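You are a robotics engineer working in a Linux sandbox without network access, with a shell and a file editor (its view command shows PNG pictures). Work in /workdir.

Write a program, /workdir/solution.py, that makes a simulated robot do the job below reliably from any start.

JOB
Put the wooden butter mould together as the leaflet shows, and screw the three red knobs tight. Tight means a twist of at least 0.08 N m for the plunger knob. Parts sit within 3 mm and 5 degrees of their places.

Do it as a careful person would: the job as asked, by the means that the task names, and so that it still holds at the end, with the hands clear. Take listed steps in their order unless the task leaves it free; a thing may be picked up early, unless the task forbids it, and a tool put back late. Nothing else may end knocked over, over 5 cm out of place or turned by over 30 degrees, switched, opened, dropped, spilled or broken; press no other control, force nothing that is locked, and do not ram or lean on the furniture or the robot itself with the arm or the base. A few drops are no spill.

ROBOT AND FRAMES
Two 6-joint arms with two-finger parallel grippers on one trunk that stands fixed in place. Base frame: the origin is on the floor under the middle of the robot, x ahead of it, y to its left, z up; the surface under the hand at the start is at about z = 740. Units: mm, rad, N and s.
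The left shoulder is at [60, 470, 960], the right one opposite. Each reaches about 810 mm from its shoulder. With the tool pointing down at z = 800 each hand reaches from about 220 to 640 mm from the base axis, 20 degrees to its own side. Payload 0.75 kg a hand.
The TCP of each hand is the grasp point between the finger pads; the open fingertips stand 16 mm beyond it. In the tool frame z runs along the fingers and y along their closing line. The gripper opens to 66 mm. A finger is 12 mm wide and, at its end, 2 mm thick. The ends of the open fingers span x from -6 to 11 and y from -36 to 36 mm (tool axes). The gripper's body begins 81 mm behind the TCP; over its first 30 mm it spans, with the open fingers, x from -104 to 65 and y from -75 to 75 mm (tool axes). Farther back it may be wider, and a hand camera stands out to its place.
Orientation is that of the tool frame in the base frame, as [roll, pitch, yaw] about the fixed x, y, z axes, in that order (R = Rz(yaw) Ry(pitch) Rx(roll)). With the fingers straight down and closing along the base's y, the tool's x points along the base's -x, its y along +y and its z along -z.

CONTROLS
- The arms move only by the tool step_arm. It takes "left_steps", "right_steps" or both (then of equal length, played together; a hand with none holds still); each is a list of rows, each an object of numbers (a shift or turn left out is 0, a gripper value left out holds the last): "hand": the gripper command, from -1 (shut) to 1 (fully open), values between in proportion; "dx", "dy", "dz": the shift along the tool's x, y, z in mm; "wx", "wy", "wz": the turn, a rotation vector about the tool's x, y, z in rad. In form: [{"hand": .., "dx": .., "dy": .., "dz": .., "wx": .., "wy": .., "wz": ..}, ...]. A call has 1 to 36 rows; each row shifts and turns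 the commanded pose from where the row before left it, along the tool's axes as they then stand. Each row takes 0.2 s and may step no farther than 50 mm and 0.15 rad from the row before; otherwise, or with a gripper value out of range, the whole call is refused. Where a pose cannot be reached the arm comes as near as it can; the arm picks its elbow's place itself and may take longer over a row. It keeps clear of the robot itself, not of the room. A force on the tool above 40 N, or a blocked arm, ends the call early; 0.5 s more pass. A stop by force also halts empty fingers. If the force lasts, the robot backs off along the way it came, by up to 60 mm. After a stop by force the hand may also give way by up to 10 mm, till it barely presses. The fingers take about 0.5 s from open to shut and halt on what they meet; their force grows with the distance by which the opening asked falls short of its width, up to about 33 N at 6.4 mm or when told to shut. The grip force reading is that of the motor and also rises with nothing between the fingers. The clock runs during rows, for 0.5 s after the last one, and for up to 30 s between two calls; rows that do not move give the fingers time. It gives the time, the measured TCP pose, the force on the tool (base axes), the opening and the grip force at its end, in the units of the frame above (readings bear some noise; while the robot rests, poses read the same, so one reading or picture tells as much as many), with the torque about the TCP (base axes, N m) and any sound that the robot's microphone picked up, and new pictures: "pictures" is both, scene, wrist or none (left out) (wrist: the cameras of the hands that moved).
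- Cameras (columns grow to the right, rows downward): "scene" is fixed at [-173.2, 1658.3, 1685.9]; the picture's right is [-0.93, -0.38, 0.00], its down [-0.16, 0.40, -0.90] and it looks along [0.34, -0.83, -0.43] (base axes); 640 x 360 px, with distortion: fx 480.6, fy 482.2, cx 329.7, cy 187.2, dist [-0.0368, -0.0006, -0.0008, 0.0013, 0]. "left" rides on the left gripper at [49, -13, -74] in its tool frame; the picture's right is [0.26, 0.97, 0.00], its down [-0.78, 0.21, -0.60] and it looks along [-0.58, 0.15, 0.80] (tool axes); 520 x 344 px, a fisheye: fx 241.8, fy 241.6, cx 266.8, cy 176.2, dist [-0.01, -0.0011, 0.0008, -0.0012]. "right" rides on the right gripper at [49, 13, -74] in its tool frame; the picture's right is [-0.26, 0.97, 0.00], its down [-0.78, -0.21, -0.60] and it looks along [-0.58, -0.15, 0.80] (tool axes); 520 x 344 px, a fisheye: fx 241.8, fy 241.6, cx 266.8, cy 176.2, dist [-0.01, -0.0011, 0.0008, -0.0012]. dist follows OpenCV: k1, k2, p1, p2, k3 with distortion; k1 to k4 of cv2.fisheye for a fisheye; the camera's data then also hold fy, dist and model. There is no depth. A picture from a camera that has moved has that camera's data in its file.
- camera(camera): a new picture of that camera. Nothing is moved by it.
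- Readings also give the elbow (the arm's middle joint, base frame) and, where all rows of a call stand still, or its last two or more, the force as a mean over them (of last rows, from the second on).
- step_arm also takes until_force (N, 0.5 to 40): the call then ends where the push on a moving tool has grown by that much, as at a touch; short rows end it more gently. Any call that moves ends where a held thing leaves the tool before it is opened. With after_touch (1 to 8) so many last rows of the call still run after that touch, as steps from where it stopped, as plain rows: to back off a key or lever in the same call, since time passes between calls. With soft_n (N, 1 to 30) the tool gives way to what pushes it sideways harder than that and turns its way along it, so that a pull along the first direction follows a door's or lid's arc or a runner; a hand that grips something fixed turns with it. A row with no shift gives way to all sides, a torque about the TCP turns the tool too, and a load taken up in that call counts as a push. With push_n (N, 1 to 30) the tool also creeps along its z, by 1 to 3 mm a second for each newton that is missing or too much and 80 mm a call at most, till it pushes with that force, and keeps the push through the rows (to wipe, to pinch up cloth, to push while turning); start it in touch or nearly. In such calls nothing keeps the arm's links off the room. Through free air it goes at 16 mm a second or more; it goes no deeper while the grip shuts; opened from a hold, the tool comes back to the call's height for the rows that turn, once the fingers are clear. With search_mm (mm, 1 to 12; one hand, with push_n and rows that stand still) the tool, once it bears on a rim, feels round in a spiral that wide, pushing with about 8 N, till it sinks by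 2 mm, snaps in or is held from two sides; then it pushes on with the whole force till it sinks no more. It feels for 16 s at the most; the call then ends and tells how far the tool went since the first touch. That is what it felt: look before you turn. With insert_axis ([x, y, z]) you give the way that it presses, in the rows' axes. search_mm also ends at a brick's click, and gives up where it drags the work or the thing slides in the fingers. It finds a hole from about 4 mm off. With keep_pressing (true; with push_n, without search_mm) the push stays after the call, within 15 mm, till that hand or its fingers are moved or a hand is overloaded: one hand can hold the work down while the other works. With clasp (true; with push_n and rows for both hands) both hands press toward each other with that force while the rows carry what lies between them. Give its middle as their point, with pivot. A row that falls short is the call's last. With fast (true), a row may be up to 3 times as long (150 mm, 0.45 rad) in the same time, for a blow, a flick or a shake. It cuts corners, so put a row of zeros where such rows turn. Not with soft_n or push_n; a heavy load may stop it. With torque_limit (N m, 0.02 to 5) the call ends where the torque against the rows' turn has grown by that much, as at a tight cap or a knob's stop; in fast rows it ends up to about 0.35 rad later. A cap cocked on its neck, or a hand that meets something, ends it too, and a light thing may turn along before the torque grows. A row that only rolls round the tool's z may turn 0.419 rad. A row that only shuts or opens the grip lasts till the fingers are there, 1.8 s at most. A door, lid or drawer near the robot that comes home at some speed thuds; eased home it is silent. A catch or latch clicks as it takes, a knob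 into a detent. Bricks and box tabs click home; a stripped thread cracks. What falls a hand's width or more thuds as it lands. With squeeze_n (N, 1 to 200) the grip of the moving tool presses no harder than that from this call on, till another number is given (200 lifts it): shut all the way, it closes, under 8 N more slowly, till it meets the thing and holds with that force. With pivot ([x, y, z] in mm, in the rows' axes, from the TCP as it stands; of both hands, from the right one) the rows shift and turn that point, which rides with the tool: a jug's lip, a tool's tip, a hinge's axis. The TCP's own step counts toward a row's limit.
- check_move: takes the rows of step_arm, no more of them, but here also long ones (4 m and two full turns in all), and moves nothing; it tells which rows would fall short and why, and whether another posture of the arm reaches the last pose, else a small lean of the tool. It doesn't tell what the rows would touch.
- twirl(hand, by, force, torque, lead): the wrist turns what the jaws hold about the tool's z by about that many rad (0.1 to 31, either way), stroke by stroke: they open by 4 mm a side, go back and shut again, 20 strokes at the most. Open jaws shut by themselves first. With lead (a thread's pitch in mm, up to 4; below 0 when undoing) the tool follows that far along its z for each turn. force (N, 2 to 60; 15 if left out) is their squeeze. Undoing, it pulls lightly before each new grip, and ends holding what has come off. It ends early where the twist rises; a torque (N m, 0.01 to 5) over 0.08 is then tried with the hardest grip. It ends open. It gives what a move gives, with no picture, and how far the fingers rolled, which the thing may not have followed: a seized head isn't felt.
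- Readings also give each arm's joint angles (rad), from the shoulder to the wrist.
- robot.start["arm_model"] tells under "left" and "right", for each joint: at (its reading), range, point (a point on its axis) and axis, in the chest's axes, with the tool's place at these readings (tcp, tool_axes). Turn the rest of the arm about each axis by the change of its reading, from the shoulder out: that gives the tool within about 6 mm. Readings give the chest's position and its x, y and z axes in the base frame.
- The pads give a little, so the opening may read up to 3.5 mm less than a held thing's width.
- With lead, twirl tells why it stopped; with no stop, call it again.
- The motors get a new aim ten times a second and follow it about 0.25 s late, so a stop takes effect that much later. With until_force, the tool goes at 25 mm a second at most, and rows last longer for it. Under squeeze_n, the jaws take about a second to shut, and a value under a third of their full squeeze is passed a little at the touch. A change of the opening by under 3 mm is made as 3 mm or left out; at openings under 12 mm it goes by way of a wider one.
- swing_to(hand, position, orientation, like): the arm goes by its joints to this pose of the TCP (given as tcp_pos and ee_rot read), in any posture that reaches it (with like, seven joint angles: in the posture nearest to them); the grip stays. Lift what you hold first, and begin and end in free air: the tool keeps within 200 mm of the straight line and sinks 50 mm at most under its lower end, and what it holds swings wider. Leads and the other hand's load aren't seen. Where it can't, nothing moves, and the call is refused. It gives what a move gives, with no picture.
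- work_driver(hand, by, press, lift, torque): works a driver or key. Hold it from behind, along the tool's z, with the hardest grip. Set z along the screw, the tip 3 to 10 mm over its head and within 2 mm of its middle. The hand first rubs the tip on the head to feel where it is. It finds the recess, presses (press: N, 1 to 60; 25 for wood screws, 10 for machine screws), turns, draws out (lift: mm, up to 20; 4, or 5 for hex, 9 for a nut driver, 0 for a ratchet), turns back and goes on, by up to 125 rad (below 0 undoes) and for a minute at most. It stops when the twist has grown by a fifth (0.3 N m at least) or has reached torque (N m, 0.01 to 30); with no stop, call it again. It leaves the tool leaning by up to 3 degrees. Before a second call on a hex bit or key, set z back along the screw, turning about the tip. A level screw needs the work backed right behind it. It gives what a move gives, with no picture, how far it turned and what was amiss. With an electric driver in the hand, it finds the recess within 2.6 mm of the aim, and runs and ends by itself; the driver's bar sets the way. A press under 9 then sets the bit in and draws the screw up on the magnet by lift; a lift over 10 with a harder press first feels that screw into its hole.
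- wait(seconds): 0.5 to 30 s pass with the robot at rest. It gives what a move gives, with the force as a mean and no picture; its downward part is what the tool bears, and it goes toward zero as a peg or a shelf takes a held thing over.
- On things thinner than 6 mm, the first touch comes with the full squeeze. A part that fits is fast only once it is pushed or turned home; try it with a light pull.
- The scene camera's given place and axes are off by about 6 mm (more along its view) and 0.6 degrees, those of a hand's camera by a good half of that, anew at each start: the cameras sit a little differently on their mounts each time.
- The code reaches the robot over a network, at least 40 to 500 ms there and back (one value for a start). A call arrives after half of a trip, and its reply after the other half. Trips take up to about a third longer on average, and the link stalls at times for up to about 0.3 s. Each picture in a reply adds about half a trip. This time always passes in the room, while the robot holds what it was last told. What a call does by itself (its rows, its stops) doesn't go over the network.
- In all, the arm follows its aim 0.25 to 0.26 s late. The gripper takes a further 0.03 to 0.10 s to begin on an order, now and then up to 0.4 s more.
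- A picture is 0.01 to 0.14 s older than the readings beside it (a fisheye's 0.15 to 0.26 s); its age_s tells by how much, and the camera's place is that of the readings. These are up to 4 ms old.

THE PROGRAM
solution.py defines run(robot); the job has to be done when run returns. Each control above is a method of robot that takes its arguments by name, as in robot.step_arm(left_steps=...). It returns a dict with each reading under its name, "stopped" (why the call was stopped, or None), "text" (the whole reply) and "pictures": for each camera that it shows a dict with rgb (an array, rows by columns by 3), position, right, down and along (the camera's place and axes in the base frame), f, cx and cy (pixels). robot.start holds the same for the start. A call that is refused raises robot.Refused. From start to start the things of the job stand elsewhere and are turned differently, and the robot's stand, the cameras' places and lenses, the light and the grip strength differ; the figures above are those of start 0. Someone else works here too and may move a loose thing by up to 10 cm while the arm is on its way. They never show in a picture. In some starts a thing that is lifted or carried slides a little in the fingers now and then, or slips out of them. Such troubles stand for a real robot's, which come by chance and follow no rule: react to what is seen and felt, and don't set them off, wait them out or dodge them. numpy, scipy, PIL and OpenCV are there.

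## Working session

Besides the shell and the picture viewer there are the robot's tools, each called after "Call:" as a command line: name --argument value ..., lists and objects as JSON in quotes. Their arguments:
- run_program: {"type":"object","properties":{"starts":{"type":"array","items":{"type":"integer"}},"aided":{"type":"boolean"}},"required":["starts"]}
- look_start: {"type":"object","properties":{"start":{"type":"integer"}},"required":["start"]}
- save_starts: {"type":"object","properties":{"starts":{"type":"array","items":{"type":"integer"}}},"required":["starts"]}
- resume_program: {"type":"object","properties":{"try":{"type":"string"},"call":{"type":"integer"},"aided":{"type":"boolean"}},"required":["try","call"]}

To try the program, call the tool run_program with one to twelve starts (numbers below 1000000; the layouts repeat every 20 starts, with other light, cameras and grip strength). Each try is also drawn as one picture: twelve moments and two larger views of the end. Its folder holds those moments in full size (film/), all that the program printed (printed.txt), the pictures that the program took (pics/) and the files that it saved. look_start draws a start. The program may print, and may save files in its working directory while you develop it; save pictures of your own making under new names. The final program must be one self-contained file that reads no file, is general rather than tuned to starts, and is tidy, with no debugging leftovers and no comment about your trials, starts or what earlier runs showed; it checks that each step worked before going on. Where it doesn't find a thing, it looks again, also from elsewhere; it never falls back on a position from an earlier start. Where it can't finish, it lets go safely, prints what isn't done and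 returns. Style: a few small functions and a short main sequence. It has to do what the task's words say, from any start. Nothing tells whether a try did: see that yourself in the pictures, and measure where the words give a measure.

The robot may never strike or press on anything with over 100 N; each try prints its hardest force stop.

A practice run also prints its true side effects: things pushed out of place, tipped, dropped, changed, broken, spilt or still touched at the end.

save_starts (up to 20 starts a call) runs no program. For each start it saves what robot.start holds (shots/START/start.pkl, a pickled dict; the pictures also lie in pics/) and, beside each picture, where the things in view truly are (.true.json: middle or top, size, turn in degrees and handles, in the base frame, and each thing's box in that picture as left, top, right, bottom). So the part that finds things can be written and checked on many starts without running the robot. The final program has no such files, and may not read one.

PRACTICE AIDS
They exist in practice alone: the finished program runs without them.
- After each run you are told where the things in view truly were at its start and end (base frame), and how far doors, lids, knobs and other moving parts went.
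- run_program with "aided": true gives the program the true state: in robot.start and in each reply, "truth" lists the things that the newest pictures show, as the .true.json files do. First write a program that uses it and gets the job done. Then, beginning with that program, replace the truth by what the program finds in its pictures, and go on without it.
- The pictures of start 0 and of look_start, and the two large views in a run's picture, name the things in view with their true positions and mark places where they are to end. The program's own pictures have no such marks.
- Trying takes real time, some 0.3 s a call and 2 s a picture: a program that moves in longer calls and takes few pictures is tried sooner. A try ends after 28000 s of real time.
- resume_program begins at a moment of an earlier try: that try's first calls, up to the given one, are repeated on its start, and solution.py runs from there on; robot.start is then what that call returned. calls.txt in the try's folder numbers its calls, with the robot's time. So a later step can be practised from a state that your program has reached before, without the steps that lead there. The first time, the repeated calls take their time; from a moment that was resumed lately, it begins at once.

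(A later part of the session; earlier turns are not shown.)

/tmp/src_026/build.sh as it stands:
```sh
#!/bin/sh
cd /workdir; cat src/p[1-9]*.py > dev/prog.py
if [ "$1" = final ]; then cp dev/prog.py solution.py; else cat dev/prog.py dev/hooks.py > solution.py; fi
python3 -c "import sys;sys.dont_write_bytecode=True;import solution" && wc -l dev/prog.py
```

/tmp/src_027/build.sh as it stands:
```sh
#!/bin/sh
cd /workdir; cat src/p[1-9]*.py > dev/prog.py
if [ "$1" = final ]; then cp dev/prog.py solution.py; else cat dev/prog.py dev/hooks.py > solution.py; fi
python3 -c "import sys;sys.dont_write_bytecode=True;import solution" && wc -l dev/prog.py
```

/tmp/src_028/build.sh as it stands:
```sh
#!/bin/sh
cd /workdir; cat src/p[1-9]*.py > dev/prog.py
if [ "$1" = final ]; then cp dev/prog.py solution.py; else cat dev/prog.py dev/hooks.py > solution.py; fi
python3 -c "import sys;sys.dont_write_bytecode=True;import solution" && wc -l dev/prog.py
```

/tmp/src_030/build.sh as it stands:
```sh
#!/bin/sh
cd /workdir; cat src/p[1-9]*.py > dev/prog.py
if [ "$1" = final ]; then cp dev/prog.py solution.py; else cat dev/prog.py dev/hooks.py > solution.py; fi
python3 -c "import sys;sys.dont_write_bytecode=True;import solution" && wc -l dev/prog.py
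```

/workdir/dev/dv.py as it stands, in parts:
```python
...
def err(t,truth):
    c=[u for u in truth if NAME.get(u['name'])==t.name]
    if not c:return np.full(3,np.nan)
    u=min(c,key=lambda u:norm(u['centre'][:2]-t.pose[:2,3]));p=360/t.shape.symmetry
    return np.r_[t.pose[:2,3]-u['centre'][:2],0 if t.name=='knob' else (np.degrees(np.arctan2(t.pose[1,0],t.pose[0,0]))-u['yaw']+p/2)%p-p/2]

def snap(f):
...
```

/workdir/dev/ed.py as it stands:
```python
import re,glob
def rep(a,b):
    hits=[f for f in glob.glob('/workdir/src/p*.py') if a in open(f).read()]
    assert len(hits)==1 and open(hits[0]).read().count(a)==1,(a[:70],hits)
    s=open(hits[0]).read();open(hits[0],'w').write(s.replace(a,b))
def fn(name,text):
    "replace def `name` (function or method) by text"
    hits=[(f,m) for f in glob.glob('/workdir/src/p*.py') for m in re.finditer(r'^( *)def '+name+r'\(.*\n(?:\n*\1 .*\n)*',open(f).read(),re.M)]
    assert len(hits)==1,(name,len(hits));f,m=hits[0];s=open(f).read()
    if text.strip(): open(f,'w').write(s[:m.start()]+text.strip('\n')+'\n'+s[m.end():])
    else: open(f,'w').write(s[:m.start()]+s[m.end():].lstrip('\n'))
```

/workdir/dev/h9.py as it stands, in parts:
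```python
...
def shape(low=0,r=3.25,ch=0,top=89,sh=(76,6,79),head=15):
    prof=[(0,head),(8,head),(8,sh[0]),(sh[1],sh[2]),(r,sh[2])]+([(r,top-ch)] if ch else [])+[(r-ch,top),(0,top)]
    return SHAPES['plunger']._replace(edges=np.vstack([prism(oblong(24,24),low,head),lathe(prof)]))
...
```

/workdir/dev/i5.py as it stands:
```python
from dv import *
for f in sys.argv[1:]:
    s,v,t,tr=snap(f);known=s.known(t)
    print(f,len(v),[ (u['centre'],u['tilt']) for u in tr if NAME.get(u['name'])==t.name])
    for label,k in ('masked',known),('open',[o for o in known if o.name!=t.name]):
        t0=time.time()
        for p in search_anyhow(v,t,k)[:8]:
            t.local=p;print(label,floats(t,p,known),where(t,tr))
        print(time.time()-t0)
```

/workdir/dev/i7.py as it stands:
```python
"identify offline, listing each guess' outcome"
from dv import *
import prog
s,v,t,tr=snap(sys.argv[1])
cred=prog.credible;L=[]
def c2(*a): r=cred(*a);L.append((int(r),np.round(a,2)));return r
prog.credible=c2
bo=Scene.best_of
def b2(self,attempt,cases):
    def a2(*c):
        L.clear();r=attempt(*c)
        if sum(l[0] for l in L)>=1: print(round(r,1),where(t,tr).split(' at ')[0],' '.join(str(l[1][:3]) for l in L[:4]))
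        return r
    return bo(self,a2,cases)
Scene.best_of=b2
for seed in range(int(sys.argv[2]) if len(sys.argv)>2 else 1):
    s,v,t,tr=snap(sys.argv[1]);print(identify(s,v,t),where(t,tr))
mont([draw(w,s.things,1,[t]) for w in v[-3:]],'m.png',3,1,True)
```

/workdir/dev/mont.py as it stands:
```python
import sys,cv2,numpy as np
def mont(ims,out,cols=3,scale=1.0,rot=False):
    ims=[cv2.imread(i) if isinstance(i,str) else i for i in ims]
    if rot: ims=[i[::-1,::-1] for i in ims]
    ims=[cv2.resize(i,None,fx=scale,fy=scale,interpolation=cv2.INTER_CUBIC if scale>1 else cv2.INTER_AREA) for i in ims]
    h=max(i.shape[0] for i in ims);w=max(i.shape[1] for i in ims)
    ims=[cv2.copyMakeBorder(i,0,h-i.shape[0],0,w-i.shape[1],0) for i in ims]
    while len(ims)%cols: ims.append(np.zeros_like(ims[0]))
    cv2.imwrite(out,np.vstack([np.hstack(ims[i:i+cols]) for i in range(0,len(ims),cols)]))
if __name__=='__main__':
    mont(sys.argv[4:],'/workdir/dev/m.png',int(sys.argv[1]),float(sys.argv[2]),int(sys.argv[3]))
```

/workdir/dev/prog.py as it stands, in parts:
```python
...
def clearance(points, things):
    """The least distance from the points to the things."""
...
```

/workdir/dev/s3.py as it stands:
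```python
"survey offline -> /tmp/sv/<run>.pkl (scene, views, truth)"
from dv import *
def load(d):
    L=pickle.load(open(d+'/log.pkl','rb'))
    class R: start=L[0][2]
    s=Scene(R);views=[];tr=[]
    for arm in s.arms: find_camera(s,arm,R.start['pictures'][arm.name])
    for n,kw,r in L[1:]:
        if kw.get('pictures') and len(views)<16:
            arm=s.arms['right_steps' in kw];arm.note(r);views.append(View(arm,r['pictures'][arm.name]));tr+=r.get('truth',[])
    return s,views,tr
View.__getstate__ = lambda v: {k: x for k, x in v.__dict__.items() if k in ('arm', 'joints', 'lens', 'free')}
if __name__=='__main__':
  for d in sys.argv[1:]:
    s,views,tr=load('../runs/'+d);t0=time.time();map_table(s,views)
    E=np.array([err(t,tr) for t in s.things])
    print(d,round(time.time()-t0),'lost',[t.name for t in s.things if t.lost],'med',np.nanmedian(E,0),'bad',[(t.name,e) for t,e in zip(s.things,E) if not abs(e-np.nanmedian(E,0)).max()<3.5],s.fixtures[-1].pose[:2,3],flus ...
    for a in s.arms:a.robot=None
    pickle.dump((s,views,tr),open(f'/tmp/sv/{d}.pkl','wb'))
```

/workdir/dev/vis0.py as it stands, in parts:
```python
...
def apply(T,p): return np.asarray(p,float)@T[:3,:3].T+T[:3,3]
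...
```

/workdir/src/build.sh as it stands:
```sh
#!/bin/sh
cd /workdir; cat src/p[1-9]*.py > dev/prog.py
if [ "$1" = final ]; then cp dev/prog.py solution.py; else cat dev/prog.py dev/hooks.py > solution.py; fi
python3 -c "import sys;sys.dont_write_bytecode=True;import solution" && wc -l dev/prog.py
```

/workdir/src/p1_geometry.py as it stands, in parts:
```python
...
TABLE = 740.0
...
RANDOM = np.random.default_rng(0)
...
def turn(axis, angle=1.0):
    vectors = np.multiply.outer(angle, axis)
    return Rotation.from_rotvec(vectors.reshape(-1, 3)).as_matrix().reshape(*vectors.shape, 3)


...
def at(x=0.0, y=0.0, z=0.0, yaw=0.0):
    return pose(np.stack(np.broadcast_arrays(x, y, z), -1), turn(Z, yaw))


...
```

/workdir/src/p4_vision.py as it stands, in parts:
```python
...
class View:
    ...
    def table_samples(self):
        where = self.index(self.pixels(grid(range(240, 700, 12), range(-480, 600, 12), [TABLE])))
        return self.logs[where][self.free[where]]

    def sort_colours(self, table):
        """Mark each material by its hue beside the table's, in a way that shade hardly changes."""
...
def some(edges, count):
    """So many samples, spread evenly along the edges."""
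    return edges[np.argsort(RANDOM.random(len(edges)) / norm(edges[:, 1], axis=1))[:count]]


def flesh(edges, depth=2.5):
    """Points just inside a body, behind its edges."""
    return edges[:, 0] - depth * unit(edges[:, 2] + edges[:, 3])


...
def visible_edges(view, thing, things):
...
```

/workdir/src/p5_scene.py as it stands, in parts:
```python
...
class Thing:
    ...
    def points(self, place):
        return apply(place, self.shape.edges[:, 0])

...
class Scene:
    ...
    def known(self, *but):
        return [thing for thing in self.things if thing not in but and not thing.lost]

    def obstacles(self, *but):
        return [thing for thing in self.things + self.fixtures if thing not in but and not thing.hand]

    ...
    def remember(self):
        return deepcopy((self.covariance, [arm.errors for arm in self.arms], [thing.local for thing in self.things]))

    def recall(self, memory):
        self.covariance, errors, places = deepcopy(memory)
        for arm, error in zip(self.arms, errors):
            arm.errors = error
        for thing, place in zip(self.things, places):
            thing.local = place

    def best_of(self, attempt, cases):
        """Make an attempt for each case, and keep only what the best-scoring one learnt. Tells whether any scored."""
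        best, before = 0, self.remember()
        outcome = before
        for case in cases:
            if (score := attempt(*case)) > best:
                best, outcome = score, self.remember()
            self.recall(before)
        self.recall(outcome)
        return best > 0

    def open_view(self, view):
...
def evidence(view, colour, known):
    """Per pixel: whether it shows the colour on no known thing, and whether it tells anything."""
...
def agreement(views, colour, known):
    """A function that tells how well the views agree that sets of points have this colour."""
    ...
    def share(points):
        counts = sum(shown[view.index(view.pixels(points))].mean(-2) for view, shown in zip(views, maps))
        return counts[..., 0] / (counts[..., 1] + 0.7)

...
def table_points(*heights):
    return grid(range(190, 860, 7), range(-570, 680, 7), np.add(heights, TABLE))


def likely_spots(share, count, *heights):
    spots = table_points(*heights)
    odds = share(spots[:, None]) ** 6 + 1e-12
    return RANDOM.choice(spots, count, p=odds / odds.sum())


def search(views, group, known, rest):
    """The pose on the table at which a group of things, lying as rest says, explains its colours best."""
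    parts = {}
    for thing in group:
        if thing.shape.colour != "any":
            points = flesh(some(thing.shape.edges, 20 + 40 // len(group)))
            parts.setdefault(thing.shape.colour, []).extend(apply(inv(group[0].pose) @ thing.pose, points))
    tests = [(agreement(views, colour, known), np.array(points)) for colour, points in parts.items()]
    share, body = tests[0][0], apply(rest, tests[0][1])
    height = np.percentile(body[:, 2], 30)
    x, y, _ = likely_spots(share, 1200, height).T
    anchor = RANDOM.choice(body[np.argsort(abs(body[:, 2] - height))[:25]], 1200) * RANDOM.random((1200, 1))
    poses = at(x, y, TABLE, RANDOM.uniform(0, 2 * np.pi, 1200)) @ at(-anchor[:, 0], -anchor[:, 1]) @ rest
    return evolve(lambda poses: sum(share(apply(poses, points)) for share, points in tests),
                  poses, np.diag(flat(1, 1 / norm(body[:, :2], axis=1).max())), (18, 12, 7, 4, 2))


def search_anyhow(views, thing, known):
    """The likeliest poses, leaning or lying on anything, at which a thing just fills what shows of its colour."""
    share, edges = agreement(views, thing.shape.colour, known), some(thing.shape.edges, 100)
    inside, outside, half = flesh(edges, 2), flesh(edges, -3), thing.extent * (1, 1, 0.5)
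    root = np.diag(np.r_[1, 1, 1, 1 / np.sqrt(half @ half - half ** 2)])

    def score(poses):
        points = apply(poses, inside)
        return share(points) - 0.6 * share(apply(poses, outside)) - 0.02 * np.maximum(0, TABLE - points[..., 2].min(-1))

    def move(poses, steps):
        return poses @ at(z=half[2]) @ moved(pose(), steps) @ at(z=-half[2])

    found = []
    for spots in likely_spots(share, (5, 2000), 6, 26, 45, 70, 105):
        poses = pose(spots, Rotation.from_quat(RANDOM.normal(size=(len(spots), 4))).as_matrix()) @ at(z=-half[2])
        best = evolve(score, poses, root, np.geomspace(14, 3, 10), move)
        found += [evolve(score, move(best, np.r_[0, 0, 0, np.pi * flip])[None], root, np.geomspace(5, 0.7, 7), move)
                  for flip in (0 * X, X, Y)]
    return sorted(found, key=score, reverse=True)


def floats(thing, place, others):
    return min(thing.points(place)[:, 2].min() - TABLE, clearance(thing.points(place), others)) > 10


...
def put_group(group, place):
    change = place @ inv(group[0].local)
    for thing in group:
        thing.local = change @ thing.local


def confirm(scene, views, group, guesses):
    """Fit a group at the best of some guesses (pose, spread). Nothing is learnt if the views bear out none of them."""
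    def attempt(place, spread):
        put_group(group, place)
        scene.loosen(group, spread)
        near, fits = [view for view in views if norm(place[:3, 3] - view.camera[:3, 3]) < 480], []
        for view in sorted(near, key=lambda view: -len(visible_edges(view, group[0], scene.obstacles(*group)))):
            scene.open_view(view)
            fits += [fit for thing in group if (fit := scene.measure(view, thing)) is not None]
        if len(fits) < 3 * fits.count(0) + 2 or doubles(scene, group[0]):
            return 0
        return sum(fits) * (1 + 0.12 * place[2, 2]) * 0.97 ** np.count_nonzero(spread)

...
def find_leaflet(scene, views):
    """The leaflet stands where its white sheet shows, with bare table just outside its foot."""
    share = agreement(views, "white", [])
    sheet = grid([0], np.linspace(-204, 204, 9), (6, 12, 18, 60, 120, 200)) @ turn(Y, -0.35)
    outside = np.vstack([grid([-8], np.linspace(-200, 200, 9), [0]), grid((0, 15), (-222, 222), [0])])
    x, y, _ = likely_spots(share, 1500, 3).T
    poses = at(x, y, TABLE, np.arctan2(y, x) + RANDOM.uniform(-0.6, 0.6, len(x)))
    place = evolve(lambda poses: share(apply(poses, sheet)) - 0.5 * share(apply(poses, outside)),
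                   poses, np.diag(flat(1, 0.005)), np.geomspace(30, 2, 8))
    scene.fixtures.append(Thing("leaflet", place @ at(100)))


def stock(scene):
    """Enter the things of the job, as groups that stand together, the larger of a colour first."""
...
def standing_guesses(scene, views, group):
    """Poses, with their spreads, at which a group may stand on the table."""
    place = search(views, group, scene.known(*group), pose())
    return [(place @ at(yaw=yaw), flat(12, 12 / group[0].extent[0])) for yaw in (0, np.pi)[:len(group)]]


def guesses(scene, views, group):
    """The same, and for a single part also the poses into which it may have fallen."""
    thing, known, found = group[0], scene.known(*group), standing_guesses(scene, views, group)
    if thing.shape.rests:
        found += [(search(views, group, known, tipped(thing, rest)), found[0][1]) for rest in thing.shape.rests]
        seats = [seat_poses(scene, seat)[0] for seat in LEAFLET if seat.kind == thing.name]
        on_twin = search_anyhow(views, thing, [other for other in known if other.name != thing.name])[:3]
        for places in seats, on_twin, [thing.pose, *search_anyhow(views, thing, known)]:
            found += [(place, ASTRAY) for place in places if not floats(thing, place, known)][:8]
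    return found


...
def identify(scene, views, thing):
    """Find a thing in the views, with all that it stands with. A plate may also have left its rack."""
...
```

View /workdir/dev/m.png

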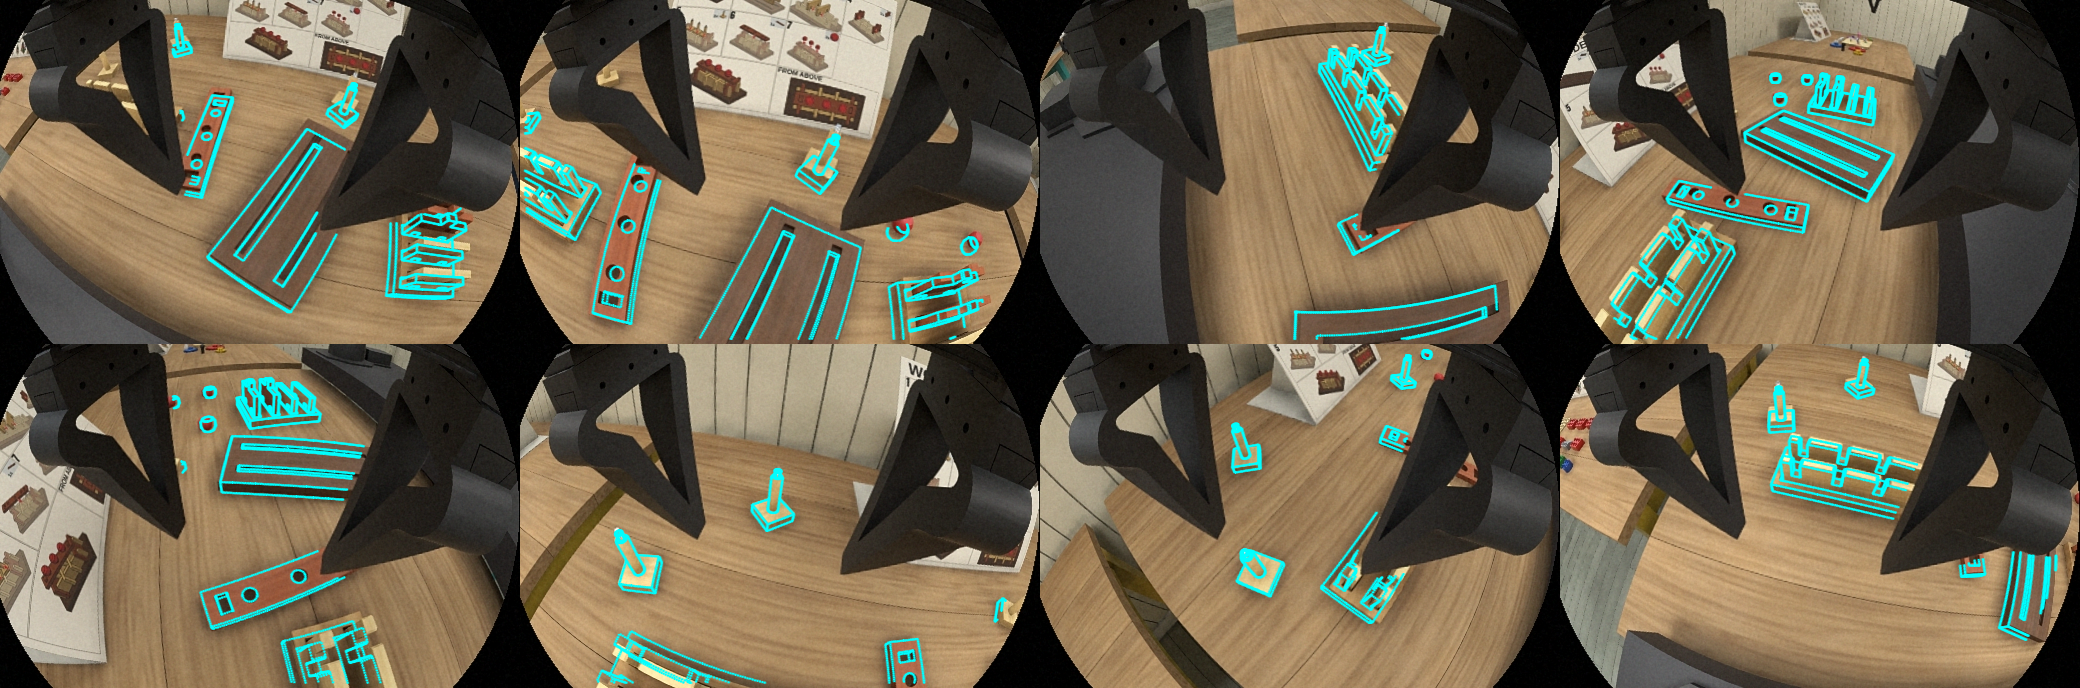

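```bash
cd /workdir/src; PYTHONPATH=../dev python3 - <<'E'
from ed import *
rep('''        return deepcopy((self.covariance, [arm.errors for arm in self.arms], [thing.local for thing in self.things]))
''','''        places = [(thing.local, thing.lost) for thing in self.things]
        return deepcopy((self.covariance, [arm.errors for arm in self.arms], places))
''')
rep('''            thing.local = place

    def best_of''','''            thing.local, thing.lost = place

    def best_of''')
rep("keep only what the best-scoring one learnt. Tells whether any scored.","keep only what the best-scoring one learnt. Gives its score, or 0.")
rep("        return best > 0\n","        return best\n")
rep('''        for view in sorted(near, key=lambda view: -len(visible_edges(view, group[0], scene.obstacles(*group)))):
''','''        sizes = {view: len(visible_edges(view, group[0], scene.obstacles(*group))) for view in near}
        for view in sorted(near, key=lambda view: -sizes[view] * RANDOM.uniform(0.55, 1)):
''')
fn('map_table','''def fit_all(scene, views, groups):
    """Find each group in turn. Gives how well the views bear them out."""
    scores = {}
    for group in groups:
        found = standing_guesses(scene, views, group)
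        put_group(group, found[0][0])
        score = confirm(scene, views, group, found)
        for thing in group:
            thing.lost, scores[thing] = False, score / len(group)
    for thing, score in scores.items():
        thing.lost = not score
    return 1 + sum(scores.values())


def map_table(scene, views):
    """Find all things in the first views. As this also calibrates the arms, the best of several goes is kept."""
    for arm in scene.arms:
        scene.table_colour[arm] = np.median(np.vstack([view.table_samples() for view in views if view.arm is arm]), 0)
    for view in views:
        view.sort_colours(scene.table_colour[view.arm])
    scene.best_of(fit_all, [(scene, views, stock(scene))] * 4)
    find_leaflet(scene, views)
''')
E
./build.sh; cd ../dev; cat > s6.py <<'E'
"survey offline: score of each go"
from dv import *
import s3,prog
fa=prog.fit_all
def f2(s,v,g):
    r=fa(s,v,g);E=np.array([err(t,tr) for t in s.things]);E=E[:,:2]-np.nanmedian(E[:,:2],0)
    O.append(f"{r:.0f}/{sum(t.lost for t in s.things)}/{np.nanmax(abs(E)) if tr else 0:.0f}");return r
prog.fit_all=f2
import warnings;warnings.simplefilter('ignore')
for d in sys.argv[1:]:
    s,views,tr=s3.load('../runs/'+d);O=[];t0=time.time();map_table(s,views);print(d,round(time.time()-t0),*O,[t.name for t in s.things if t.lost],flush=True)
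E
printf '%s\n' 031_start24 031_start24 031_start24 026_start17 026_start47 022_start27 020_start904 016_start7 010_start{0,2,3,4,5,6,8,10,11,12} 011_start13 | xargs -P2 -n3 python3 s6.py 2>&1 | cut -c1-150
```

```text
1802 dev/prog.py
Still running in the background as job /tmp/bash_jobs.1000/87fb16c3570d (pid 3145).
```

```bash
cat /tmp/bash_jobs.1000/87fb16c3570d/stdout; cd /workdir/dev; awk '{n=substr($1,2)+0} n>=880&&n<=1000' ../runs/031_start911/trace.txt | grep -v '  l \[' | grep -v ' m ' | cut -c1-170 | head -20; ls ../runs/031_start911 | grep snap | tail -6
```

```text
1802 dev/prog.py
031_start24 64 323/10/25 1295/0/6 1295/0/6 1298/0/5 []
026_start17 64 1261/0/3 1256/0/3 1262/0/4 1254/0/3 []
031_start24 63 1291/0/5 1295/0/5 1296/0/6 1086/2/6 []
026_start47 63 1115/2/5 1108/1/9 1115/2/6 1151/0/4 []
031_start24 59 1293/0/6 1301/0/5 1212/0/5 1302/0/7 []
022_start27 61 1275/0/3 1291/0/3 1304/0/3 1276/0/3 []
020_start904 59 999/1/14 1251/0/7 1113/0/7 1265/0/7 []
010_start2 61 1368/0/5 1363/0/5 1361/0/5 1362/0/5 []
016_start7 59 1327/0/3 1311/0/3 1309/0/3 1318/0/3 []
010_start3 58 1290/1/4 1291/1/9 1278/1/6 1301/1/4 ['plunger']
010_start0 59 1187/1/9 1182/1/12 1189/1/3 1189/1/9 ['plunger']
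010_start4 63 1180/0/7 1146/0/8 1177/0/6 1172/0/7 []
010_start5 62 1243/0/3 1245/0/2 1245/0/2 1247/0/2 []
010_start10 64 1370/0/4 1355/0/4 1355/0/3 1374/0/4 []
010_start6 65 1313/0/4 1137/0/14 1311/0/4 1316/0/3 []
010_start11 66 1383/0/4 1377/0/4 1381/0/4 1383/0/4 []
010_start8 60 1287/0/2 1289/0/2 1296/0/2 1290/0/2 []
010_start12 59 1090/0/4 1084/0/4 1105/0/4 1085/0/4 []
011_start13 61 1269/0/2 1271/0/1 1271/0/1 1274/0/2 []
[887 t1296]   BLOCKED 27.1 in 8 Fz 9.0 [ 1.68  0.56 27.13 -0.24 -0.11  0.24]
[893 t1302]   look right []
[907 t1314]   eased -0.1 in 14 Fz 3.3 [ 0.69 -0.13 -0.06  0.18 -0.29  0.23]
[907 t1314] release end
[911 t1319]   look right ['end']
[911 t1319] advance end
[911 t1319]   sits end True [  -0.48   -0.99   -0.38   -0.36   -1.07 -179.95] [ 0.47  0.94 -0.38  0.69 -0.2   0.06]
[911 t1319] advance plunger
[911 t1319] take ('plunger', 'right', array([276.06,  71.34, 740.  ]), 'tilt', 0, 'goal', array([395.97, -29.29, 763.  ]))
[918 t1330]   look right []
[929 t1339]   eased -0.0 in 11 Fz 3.5 [ 0.42  0.97 -0.02 -0.09  0.23 -0.16]
[930 t1340]   took 14.6 [ 0.61 -0.   -0.02 -0.    0.04 -0.  ]
[934 t1348] PRINT Trying again: FORCED DROP -130.
[934 t1348] release plunger
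[937 t1352] locate plunger
[947 t1369]   look left ['plunger']
[953 t1378]   look left ['plunger']
[959 t1387]   look left ['plunger']
[959 t1387] identify plunger
[959 t1387]   identified False
snap_0852_id_end.pkl
snap_0911_adv.pkl
snap_0959_id_plunger.pkl
snap_1062_id_plunger.pkl
snap_1080_id_plunger.pkl
snap_1187_id_plunger.pkl
```

```bash
cd /workdir/dev; python3 i7.py ../runs/031_start911/snap_0959_id_plunger.pkl 2 | cut -c1-200; python3 i5.py ../runs/031_start911/snap_0959_id_plunger.pkl | cut -c1-120 | head -14
```

```text
0 err [ -7.42 -44.32 -51.24] tilt 1/0 yaw -177/-46.0 [0.47 0.31 0.53] [0.57 0.52 0.44] [0.29 0.28 0.77]
0 err [ 142.34 -270.99  -96.07] tilt 88/0 yaw 178/-46.0 [0.51 0.46 0.69] [0.5  0.43 0.35]
0 err [-5.02  0.84 50.44] tilt 1/0 yaw 44/-46.0 at [344.0, 15.0, 857.0]
0 err [ 50.56 -43.02 -50.79] tilt 1/0 yaw -177/-46.0 [0.51 0.39 0.5 ] [0.53 0.47 0.27] [0.6  0.54 0.12]
0 err [ -7.39 -44.31 -51.18] tilt 1/0 yaw -177/-46.0 [0.59 0.53 0.44] [0.41 0.35 0.49] [0.28 0.27 0.79]
0 err [ 148.57 -268.38  -92.01] tilt 84/0 yaw -180/-46.0 [0.51 0.49 0.74] [0.32 0.28 0.57]
0 err [-5.02  0.84 50.44] tilt 1/0 yaw 44/-46.0 at [344.0, 15.0, 857.0]
../runs/031_start911/snap_0959_id_plunger.pkl 3 [([344.0, 15.0, 857.0], 0), ([612.0, 135.0, 785.0], 0), ([652.0, 303.0, 
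masked False err [ 195.45 -246.31  -90.41] tilt 126/0 yaw 57/-46.0 at [344.0, 15.0, 857.0]
masked False err [ 194.09 -246.98  -88.26] tilt 125/0 yaw -159/-46.0 at [344.0, 15.0, 857.0]
masked False err [ 145.66 -252.76  -84.51] tilt 89/0 yaw 9/-46.0 at [344.0, 15.0, 857.0]
masked False err [ 144.96 -263.83  -85.25] tilt 106/0 yaw -127/-46.0 at [344.0, 15.0, 857.0]
masked False err [ 145.22 -260.52  -85.08] tilt 105/0 yaw -129/-46.0 at [344.0, 15.0, 857.0]
masked False err [ 145.4  -250.39  -85.26] tilt 85/0 yaw 24/-46.0 at [344.0, 15.0, 857.0]
masked False err [ 144.7  -286.69  -87.74] tilt 83/0 yaw 176/-46.0 at [344.0, 15.0, 857.0]
masked False err [ 143.37 -255.69  -81.8 ] tilt 78/0 yaw -133/-46.0 at [344.0, 15.0, 857.0]
3.087252616882324
open False err [ 146.41 -286.76  -89.16] tilt 98/0 yaw 74/-46.0 at [344.0, 15.0, 857.0]
open False err [ 155.09 -291.64  -95.02] tilt 114/0 yaw 53/-46.0 at [344.0, 15.0, 857.0]
open False err [ 145.29 -258.18  -85.77] tilt 96/0 yaw -155/-46.0 at [344.0, 15.0, 857.0]
open False err [ 144.08 -263.79  -85.32] tilt 80/0 yaw -177/-46.0 at [344.0, 15.0, 857.0]
```

View /workdir/dev/m.png

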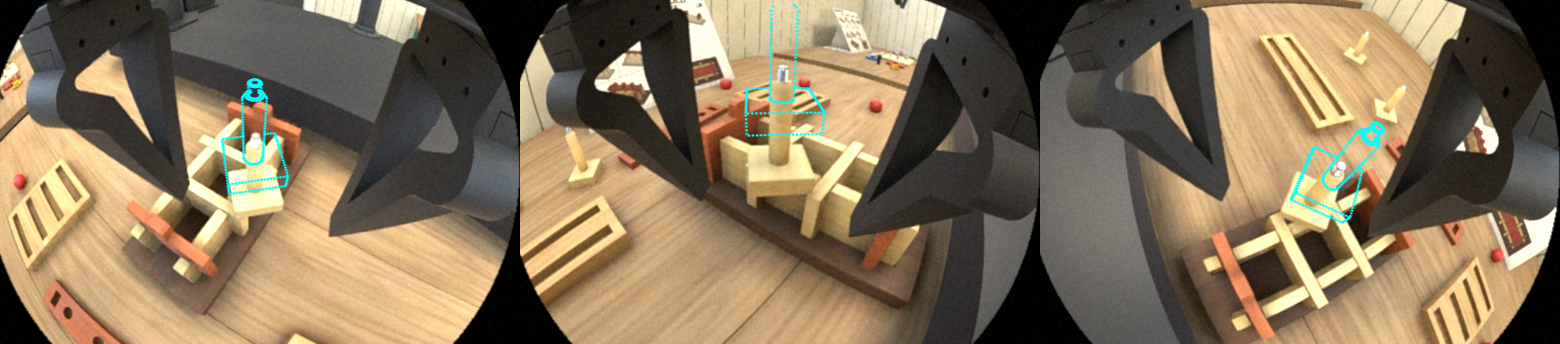

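```bash
cd /workdir/src; PYTHONPATH=../dev python3 - <<'E'
from ed import *
fn('likely_spots','''def likely_spots(share, count, spots):
    odds = share(spots[:, None]) ** 6 + 1e-12
    return RANDOM.choice(spots, count, p=odds / odds.sum())
''')
rep("likely_spots(share, 1200, height)","likely_spots(share, 1200, table_points(height))")
rep("likely_spots(share, 1500, 3)","likely_spots(share, 1500, table_points(3))")
rep('''    found = []
    for spots in likely_spots(share, (5, 2000), 6, 26, 45, 70, 105):
        poses''','''    found, space = [], table_points(6, 26, 45, 70, 90, 112)
    nearest_first = space[norm((space - thing.middle)[:, :2], axis=1).argsort()]
    for count in 1000, 4000, 16000, None, None:
        spots = likely_spots(share, 2000, nearest_first[:count])
        poses''')
fn('floats','''def floats(thing, place, others, slack=10):
    return min(thing.points(place)[:, 2].min() - TABLE, clearance(thing.points(place), others)) > slack


def landed(thing, others):
    """The pose in which a thing meets something if it falls straight down."""
    place = thing.pose
    while floats(thing, place, others, 2):
        place = at(z=-2) @ place
    return place
''')
rep("for places in seats, on_twin, [thing.pose, *search","for places in seats, on_twin, [landed(thing, known), *search")
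E
./build.sh; cd ../dev; python3 i5.py ../runs/031_start911/snap_0959_id_plunger.pkl | cut -c1-120 | head -8;  python3 i6.py ../runs/031_start911/snap_{0959,0959,0959,1080}_id_plunger.pkl
```

```text
1811 dev/prog.py
../runs/031_start911/snap_0959_id_plunger.pkl 3 [([344.0, 15.0, 857.0], 0), ([612.0, 135.0, 785.0], 0), ([652.0, 303.0, 
masked False err [ 144.45 -261.48  -84.5 ] tilt 103/0 yaw -129/-46.0 at [344.0, 15.0, 857.0]
masked False err [-146.61   49.72  -22.06] tilt 119/0 yaw 141/-123.0 at [612.0, 135.0, 785.0]
masked False err [ 144.99 -260.19  -85.63] tilt 103/0 yaw 5/-46.0 at [344.0, 15.0, 857.0]
masked False err [ 145.36 -254.44  -85.03] tilt 85/0 yaw 23/-46.0 at [344.0, 15.0, 857.0]
masked False err [ 145.68 -271.56  -88.67] tilt 96/0 yaw 179/-46.0 at [344.0, 15.0, 857.0]
masked False err [ 144.8  -270.07  -86.16] tilt 86/0 yaw 1/-46.0 at [344.0, 15.0, 857.0]
masked False err [ -2.91  14.16 -52.94] tilt 150/0 yaw 37/-46.0 at [344.0, 15.0, 857.0]
911/snap_0959_id_plunger.pkl 3 45.79778528716647 10 err [-6.44  2.07  0.7 ] tilt 0/0 yaw 45/-46.0
911/snap_0959_id_plunger.pkl 3 45.88885664327262 10 err [-6.43  2.05  0.68] tilt 0/0 yaw 45/-46.0
911/snap_0959_id_plunger.pkl 3 47.949867752858914 11 err [-6.44  2.08  0.68] tilt 0/0 yaw 45/-46.0
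911/snap_1080_id_plunger.pkl 22 81.31148582150722 60 err [-6.57  1.75  0.39] tilt 0/0 yaw 45/-46.0
```

```bash
cd /workdir/dev; cat > i8.py <<'E'
from dv import *
s,v,t,tr=snap(sys.argv[1]);known=s.known(t);old=t.local;identify(s,v,t)
share=agreement(v,t.shape.colour,known);e=some(t.shape.edges,100)
print(share(apply(t.pose,flesh(e,2))),share(apply(t.pose,flesh(e,-3))))
t.local=old
for p in search_anyhow(v,t,known)[:15:2]: print(p[:3,3],share(apply(p,flesh(e,2))),share(apply(p,flesh(e,-3))))
ims=[]
for w in v[-3:]:
    ev=evidence(w,t.shape.colour,known);im=np.asarray(w.lens['rgb'])[...,::-1].copy();im[~ev[...,1]]//=3;im[ev[...,0]]=(0,255,0);ims.append(im)
mont(ims,'m.png',3,1,True)
E
python3 i8.py ../runs/031_start911/snap_0959_id_plunger.pkl
```

```text
0.4827586206896551 0.3505154639175258
[ 489.5  -215.87  779.19] 0.7376093294460643 0.5457227138643068
[456.01 136.13 774.55] 0.6397058823529412 0.3868613138686131
[ 489.95 -304.28  768.33] 0.7492957746478873 0.5873925501432664
[455.6  133.15 774.84] 0.6962962962962962 0.43122676579925656
[ 485.67 -206.19  780.  ] 0.7622950819672131 0.6166666666666668
[359.15  39.94 844.47] 0.6653846153846155 0.48837209302325574
[324.9   17.18 755.  ] 0.6627450980392157 0.4882629107981221
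[358.98  42.2  851.67] 0.6666666666666667 0.426605504587156
```

View /workdir/dev/m.png

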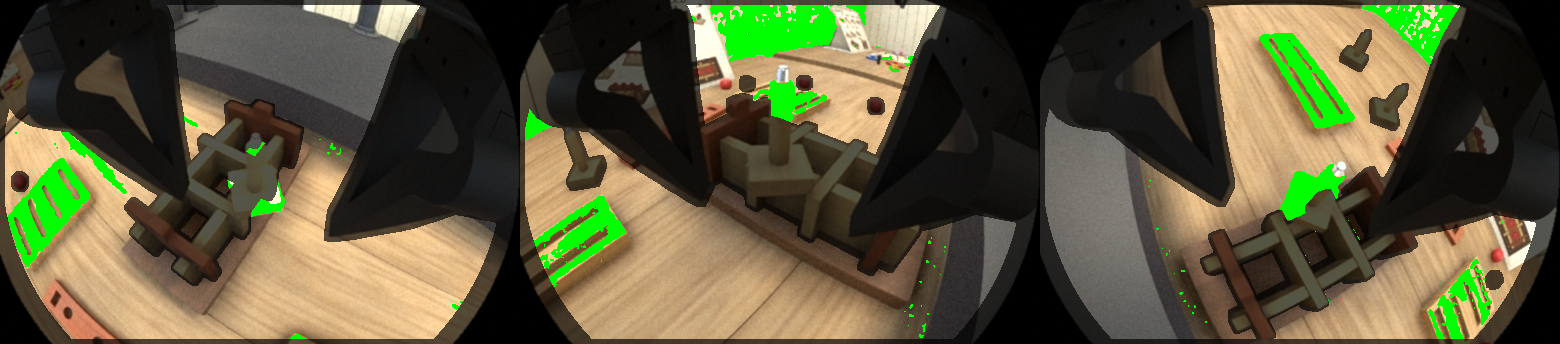

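```bash
cd /workdir; for f in runs/0{21,26,27,28,29,30,31}_*/trace.txt; do awk -v f=$f '/\] take /{t=$0; n=substr($1,2)+0} /PRINT.*left the tool/{s=1; m=substr($1,2)+0; printf "%s +%d %s ", f, m-n, t} s&&/located|identified False/{print " => " $0; s=0}' $f; done | sed -E 's/runs\///; s/\/trace.txt//; s/\[[0-9]+ t[0-9]+\]//g; s/array//g; s/\.[0-9]+//g; s/ +/ /g; s/take //; s/.tilt.,//; s/[\x27(),]//g' | cut -c1-150; ls -d runs/0{21,26,27,28,29,30,31}_start? runs/0{21,26,27,28,29,30,31}_start?? 2>/dev/null | wc -l
```

```text
026_start17 +19 end right [ 498 -231 748. ]  5 goal [279 73 763. ] => located end [ 469 -130 818 159 -58 30]
026_start47 +18 plunger left [731 490 740. ]  25 goal [273 56  763. ] => located plunger [722 488 739 -0 0 100 ]
027_start15 +20 plunger left [683 370 740. ]  15 goal [282  -14 763. ] => located plunger [685 348 739 -0 -0 124]
027_start16 +18 yoke left [530 157 740]  1 goal [302 -22 826. ] => located yoke [524 159 740 1 1 85]
028_start23 +18 yoke left [606 322 740. ]  0 goal [302 -34 826. ] => located yoke [605 322 739 -0 -0 -85]
028_start906 +22 side left [398 276.  748. ]  15 goal [346 -60 756. ] => located side [400 275 748 -0 -0 -88]
028_start908 +20 side left [447 444 748]  0 goal [258 -20 756. ] => located side [448 445 748 -0 -0 -87 ]
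028_start908 +19 end right [ 568  -199  748]  10 goal [295 67.  763. ] => located end [ 569 -198 748 -0 -0 80]
031_start48 +22 plunger left [283 176 740. ]  0 goal [350. 300. 740.] => located plunger [267 175 739 -0 0 -90]
031_start50 +22 divider right [ 457 -326 748. ]  0 goal [322 -68 763. ] => located divider [ 456 -326 748 0 0 78. ]
43
```

```bash
cd /workdir/dev; awk '{n=substr($1,2)+0} n>=605&&n<=800' ../runs/031_start51/trace.txt | grep -v '  l \[' | grep -v ' m ' | grep -v ' look ' | cut -c1-190 | head -36; python3 mont.py 3 1 1 $(ls ../runs/031_start51/ov_06[1-9]*.jpg | head -6)
```

```text
[630 t745]   BLOCKED 34.8 in 77 Fz 8.7 [-9.3  -6.58 34.33  1.24  1.73  0.9 ]
[633 t749] PRINT Trying again: the fingers missed the yoke.
[633 t749] locate yoke
[656 t784] identify yoke
[656 t784]   identified True
[656 t784]   located yoke [619.82  21.78 740.     0.    -0.   -80.71]
[656 t784] advance yoke
[656 t784] take ('yoke', 'left', array([619.82,  21.78, 740.  ]), 'tilt', 20, 'goal', array([571.82, 225.78, 740.  ]))
[698 t840]   BLOCKED 16.9 in 32 Fz 8.1 [-3.64 -1.17 16.57  1.46  1.58  0.28]
[700 t843]    TEXT step_arm None ['left hand out of reach, approached as far as the arm can: row 1 (row 1: the arm is stretched; short by 0.0 mm and 0.052 rad)']
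[700 t843] PRINT Trying again: the left arm stopped (out of reach).
[700 t843] locate yoke
[719 t876] identify yoke
[719 t876]   identified True
[719 t876]   located yoke [620.48  23.1  740.     0.     0.    99.16]
[719 t876] advance yoke
[719 t876] take ('yoke', 'left', array([620.48,  23.1 , 740.  ]), 'tilt', 20, 'goal', array([572.48, 227.1 , 740.  ]))
[736 t904]   eased 0.2 in 11 Fz 2.1 [ 0.3  -0.19  0.33  0.03  0.36  0.09]
[737 t906]   took 14.4 [ 0.36  0.    0.22 -0.   -0.35  0.  ]
[755 t924] release yoke
[758 t930] locate yoke
[776 t959] identify yoke
[776 t959]   identified True
[776 t959]   located yoke [572.19 227.38 740.    -0.     0.   -80.66]
[776 t959] advance yoke
[776 t959] take ('yoke', 'left', array([572.19, 227.38, 740.  ]), 'tilt', 0, 'goal', array([336.97, -32.48, 826.  ]))
[795 t990]   eased -0.7 in 13 Fz 2.1 [ 0.39 -0.25 -0.73  0.22  0.13 -0.12]
[796 t992]   took 43.2 [ 0.31  0.   -0.73 -0.   -0.24  0.  ]
```

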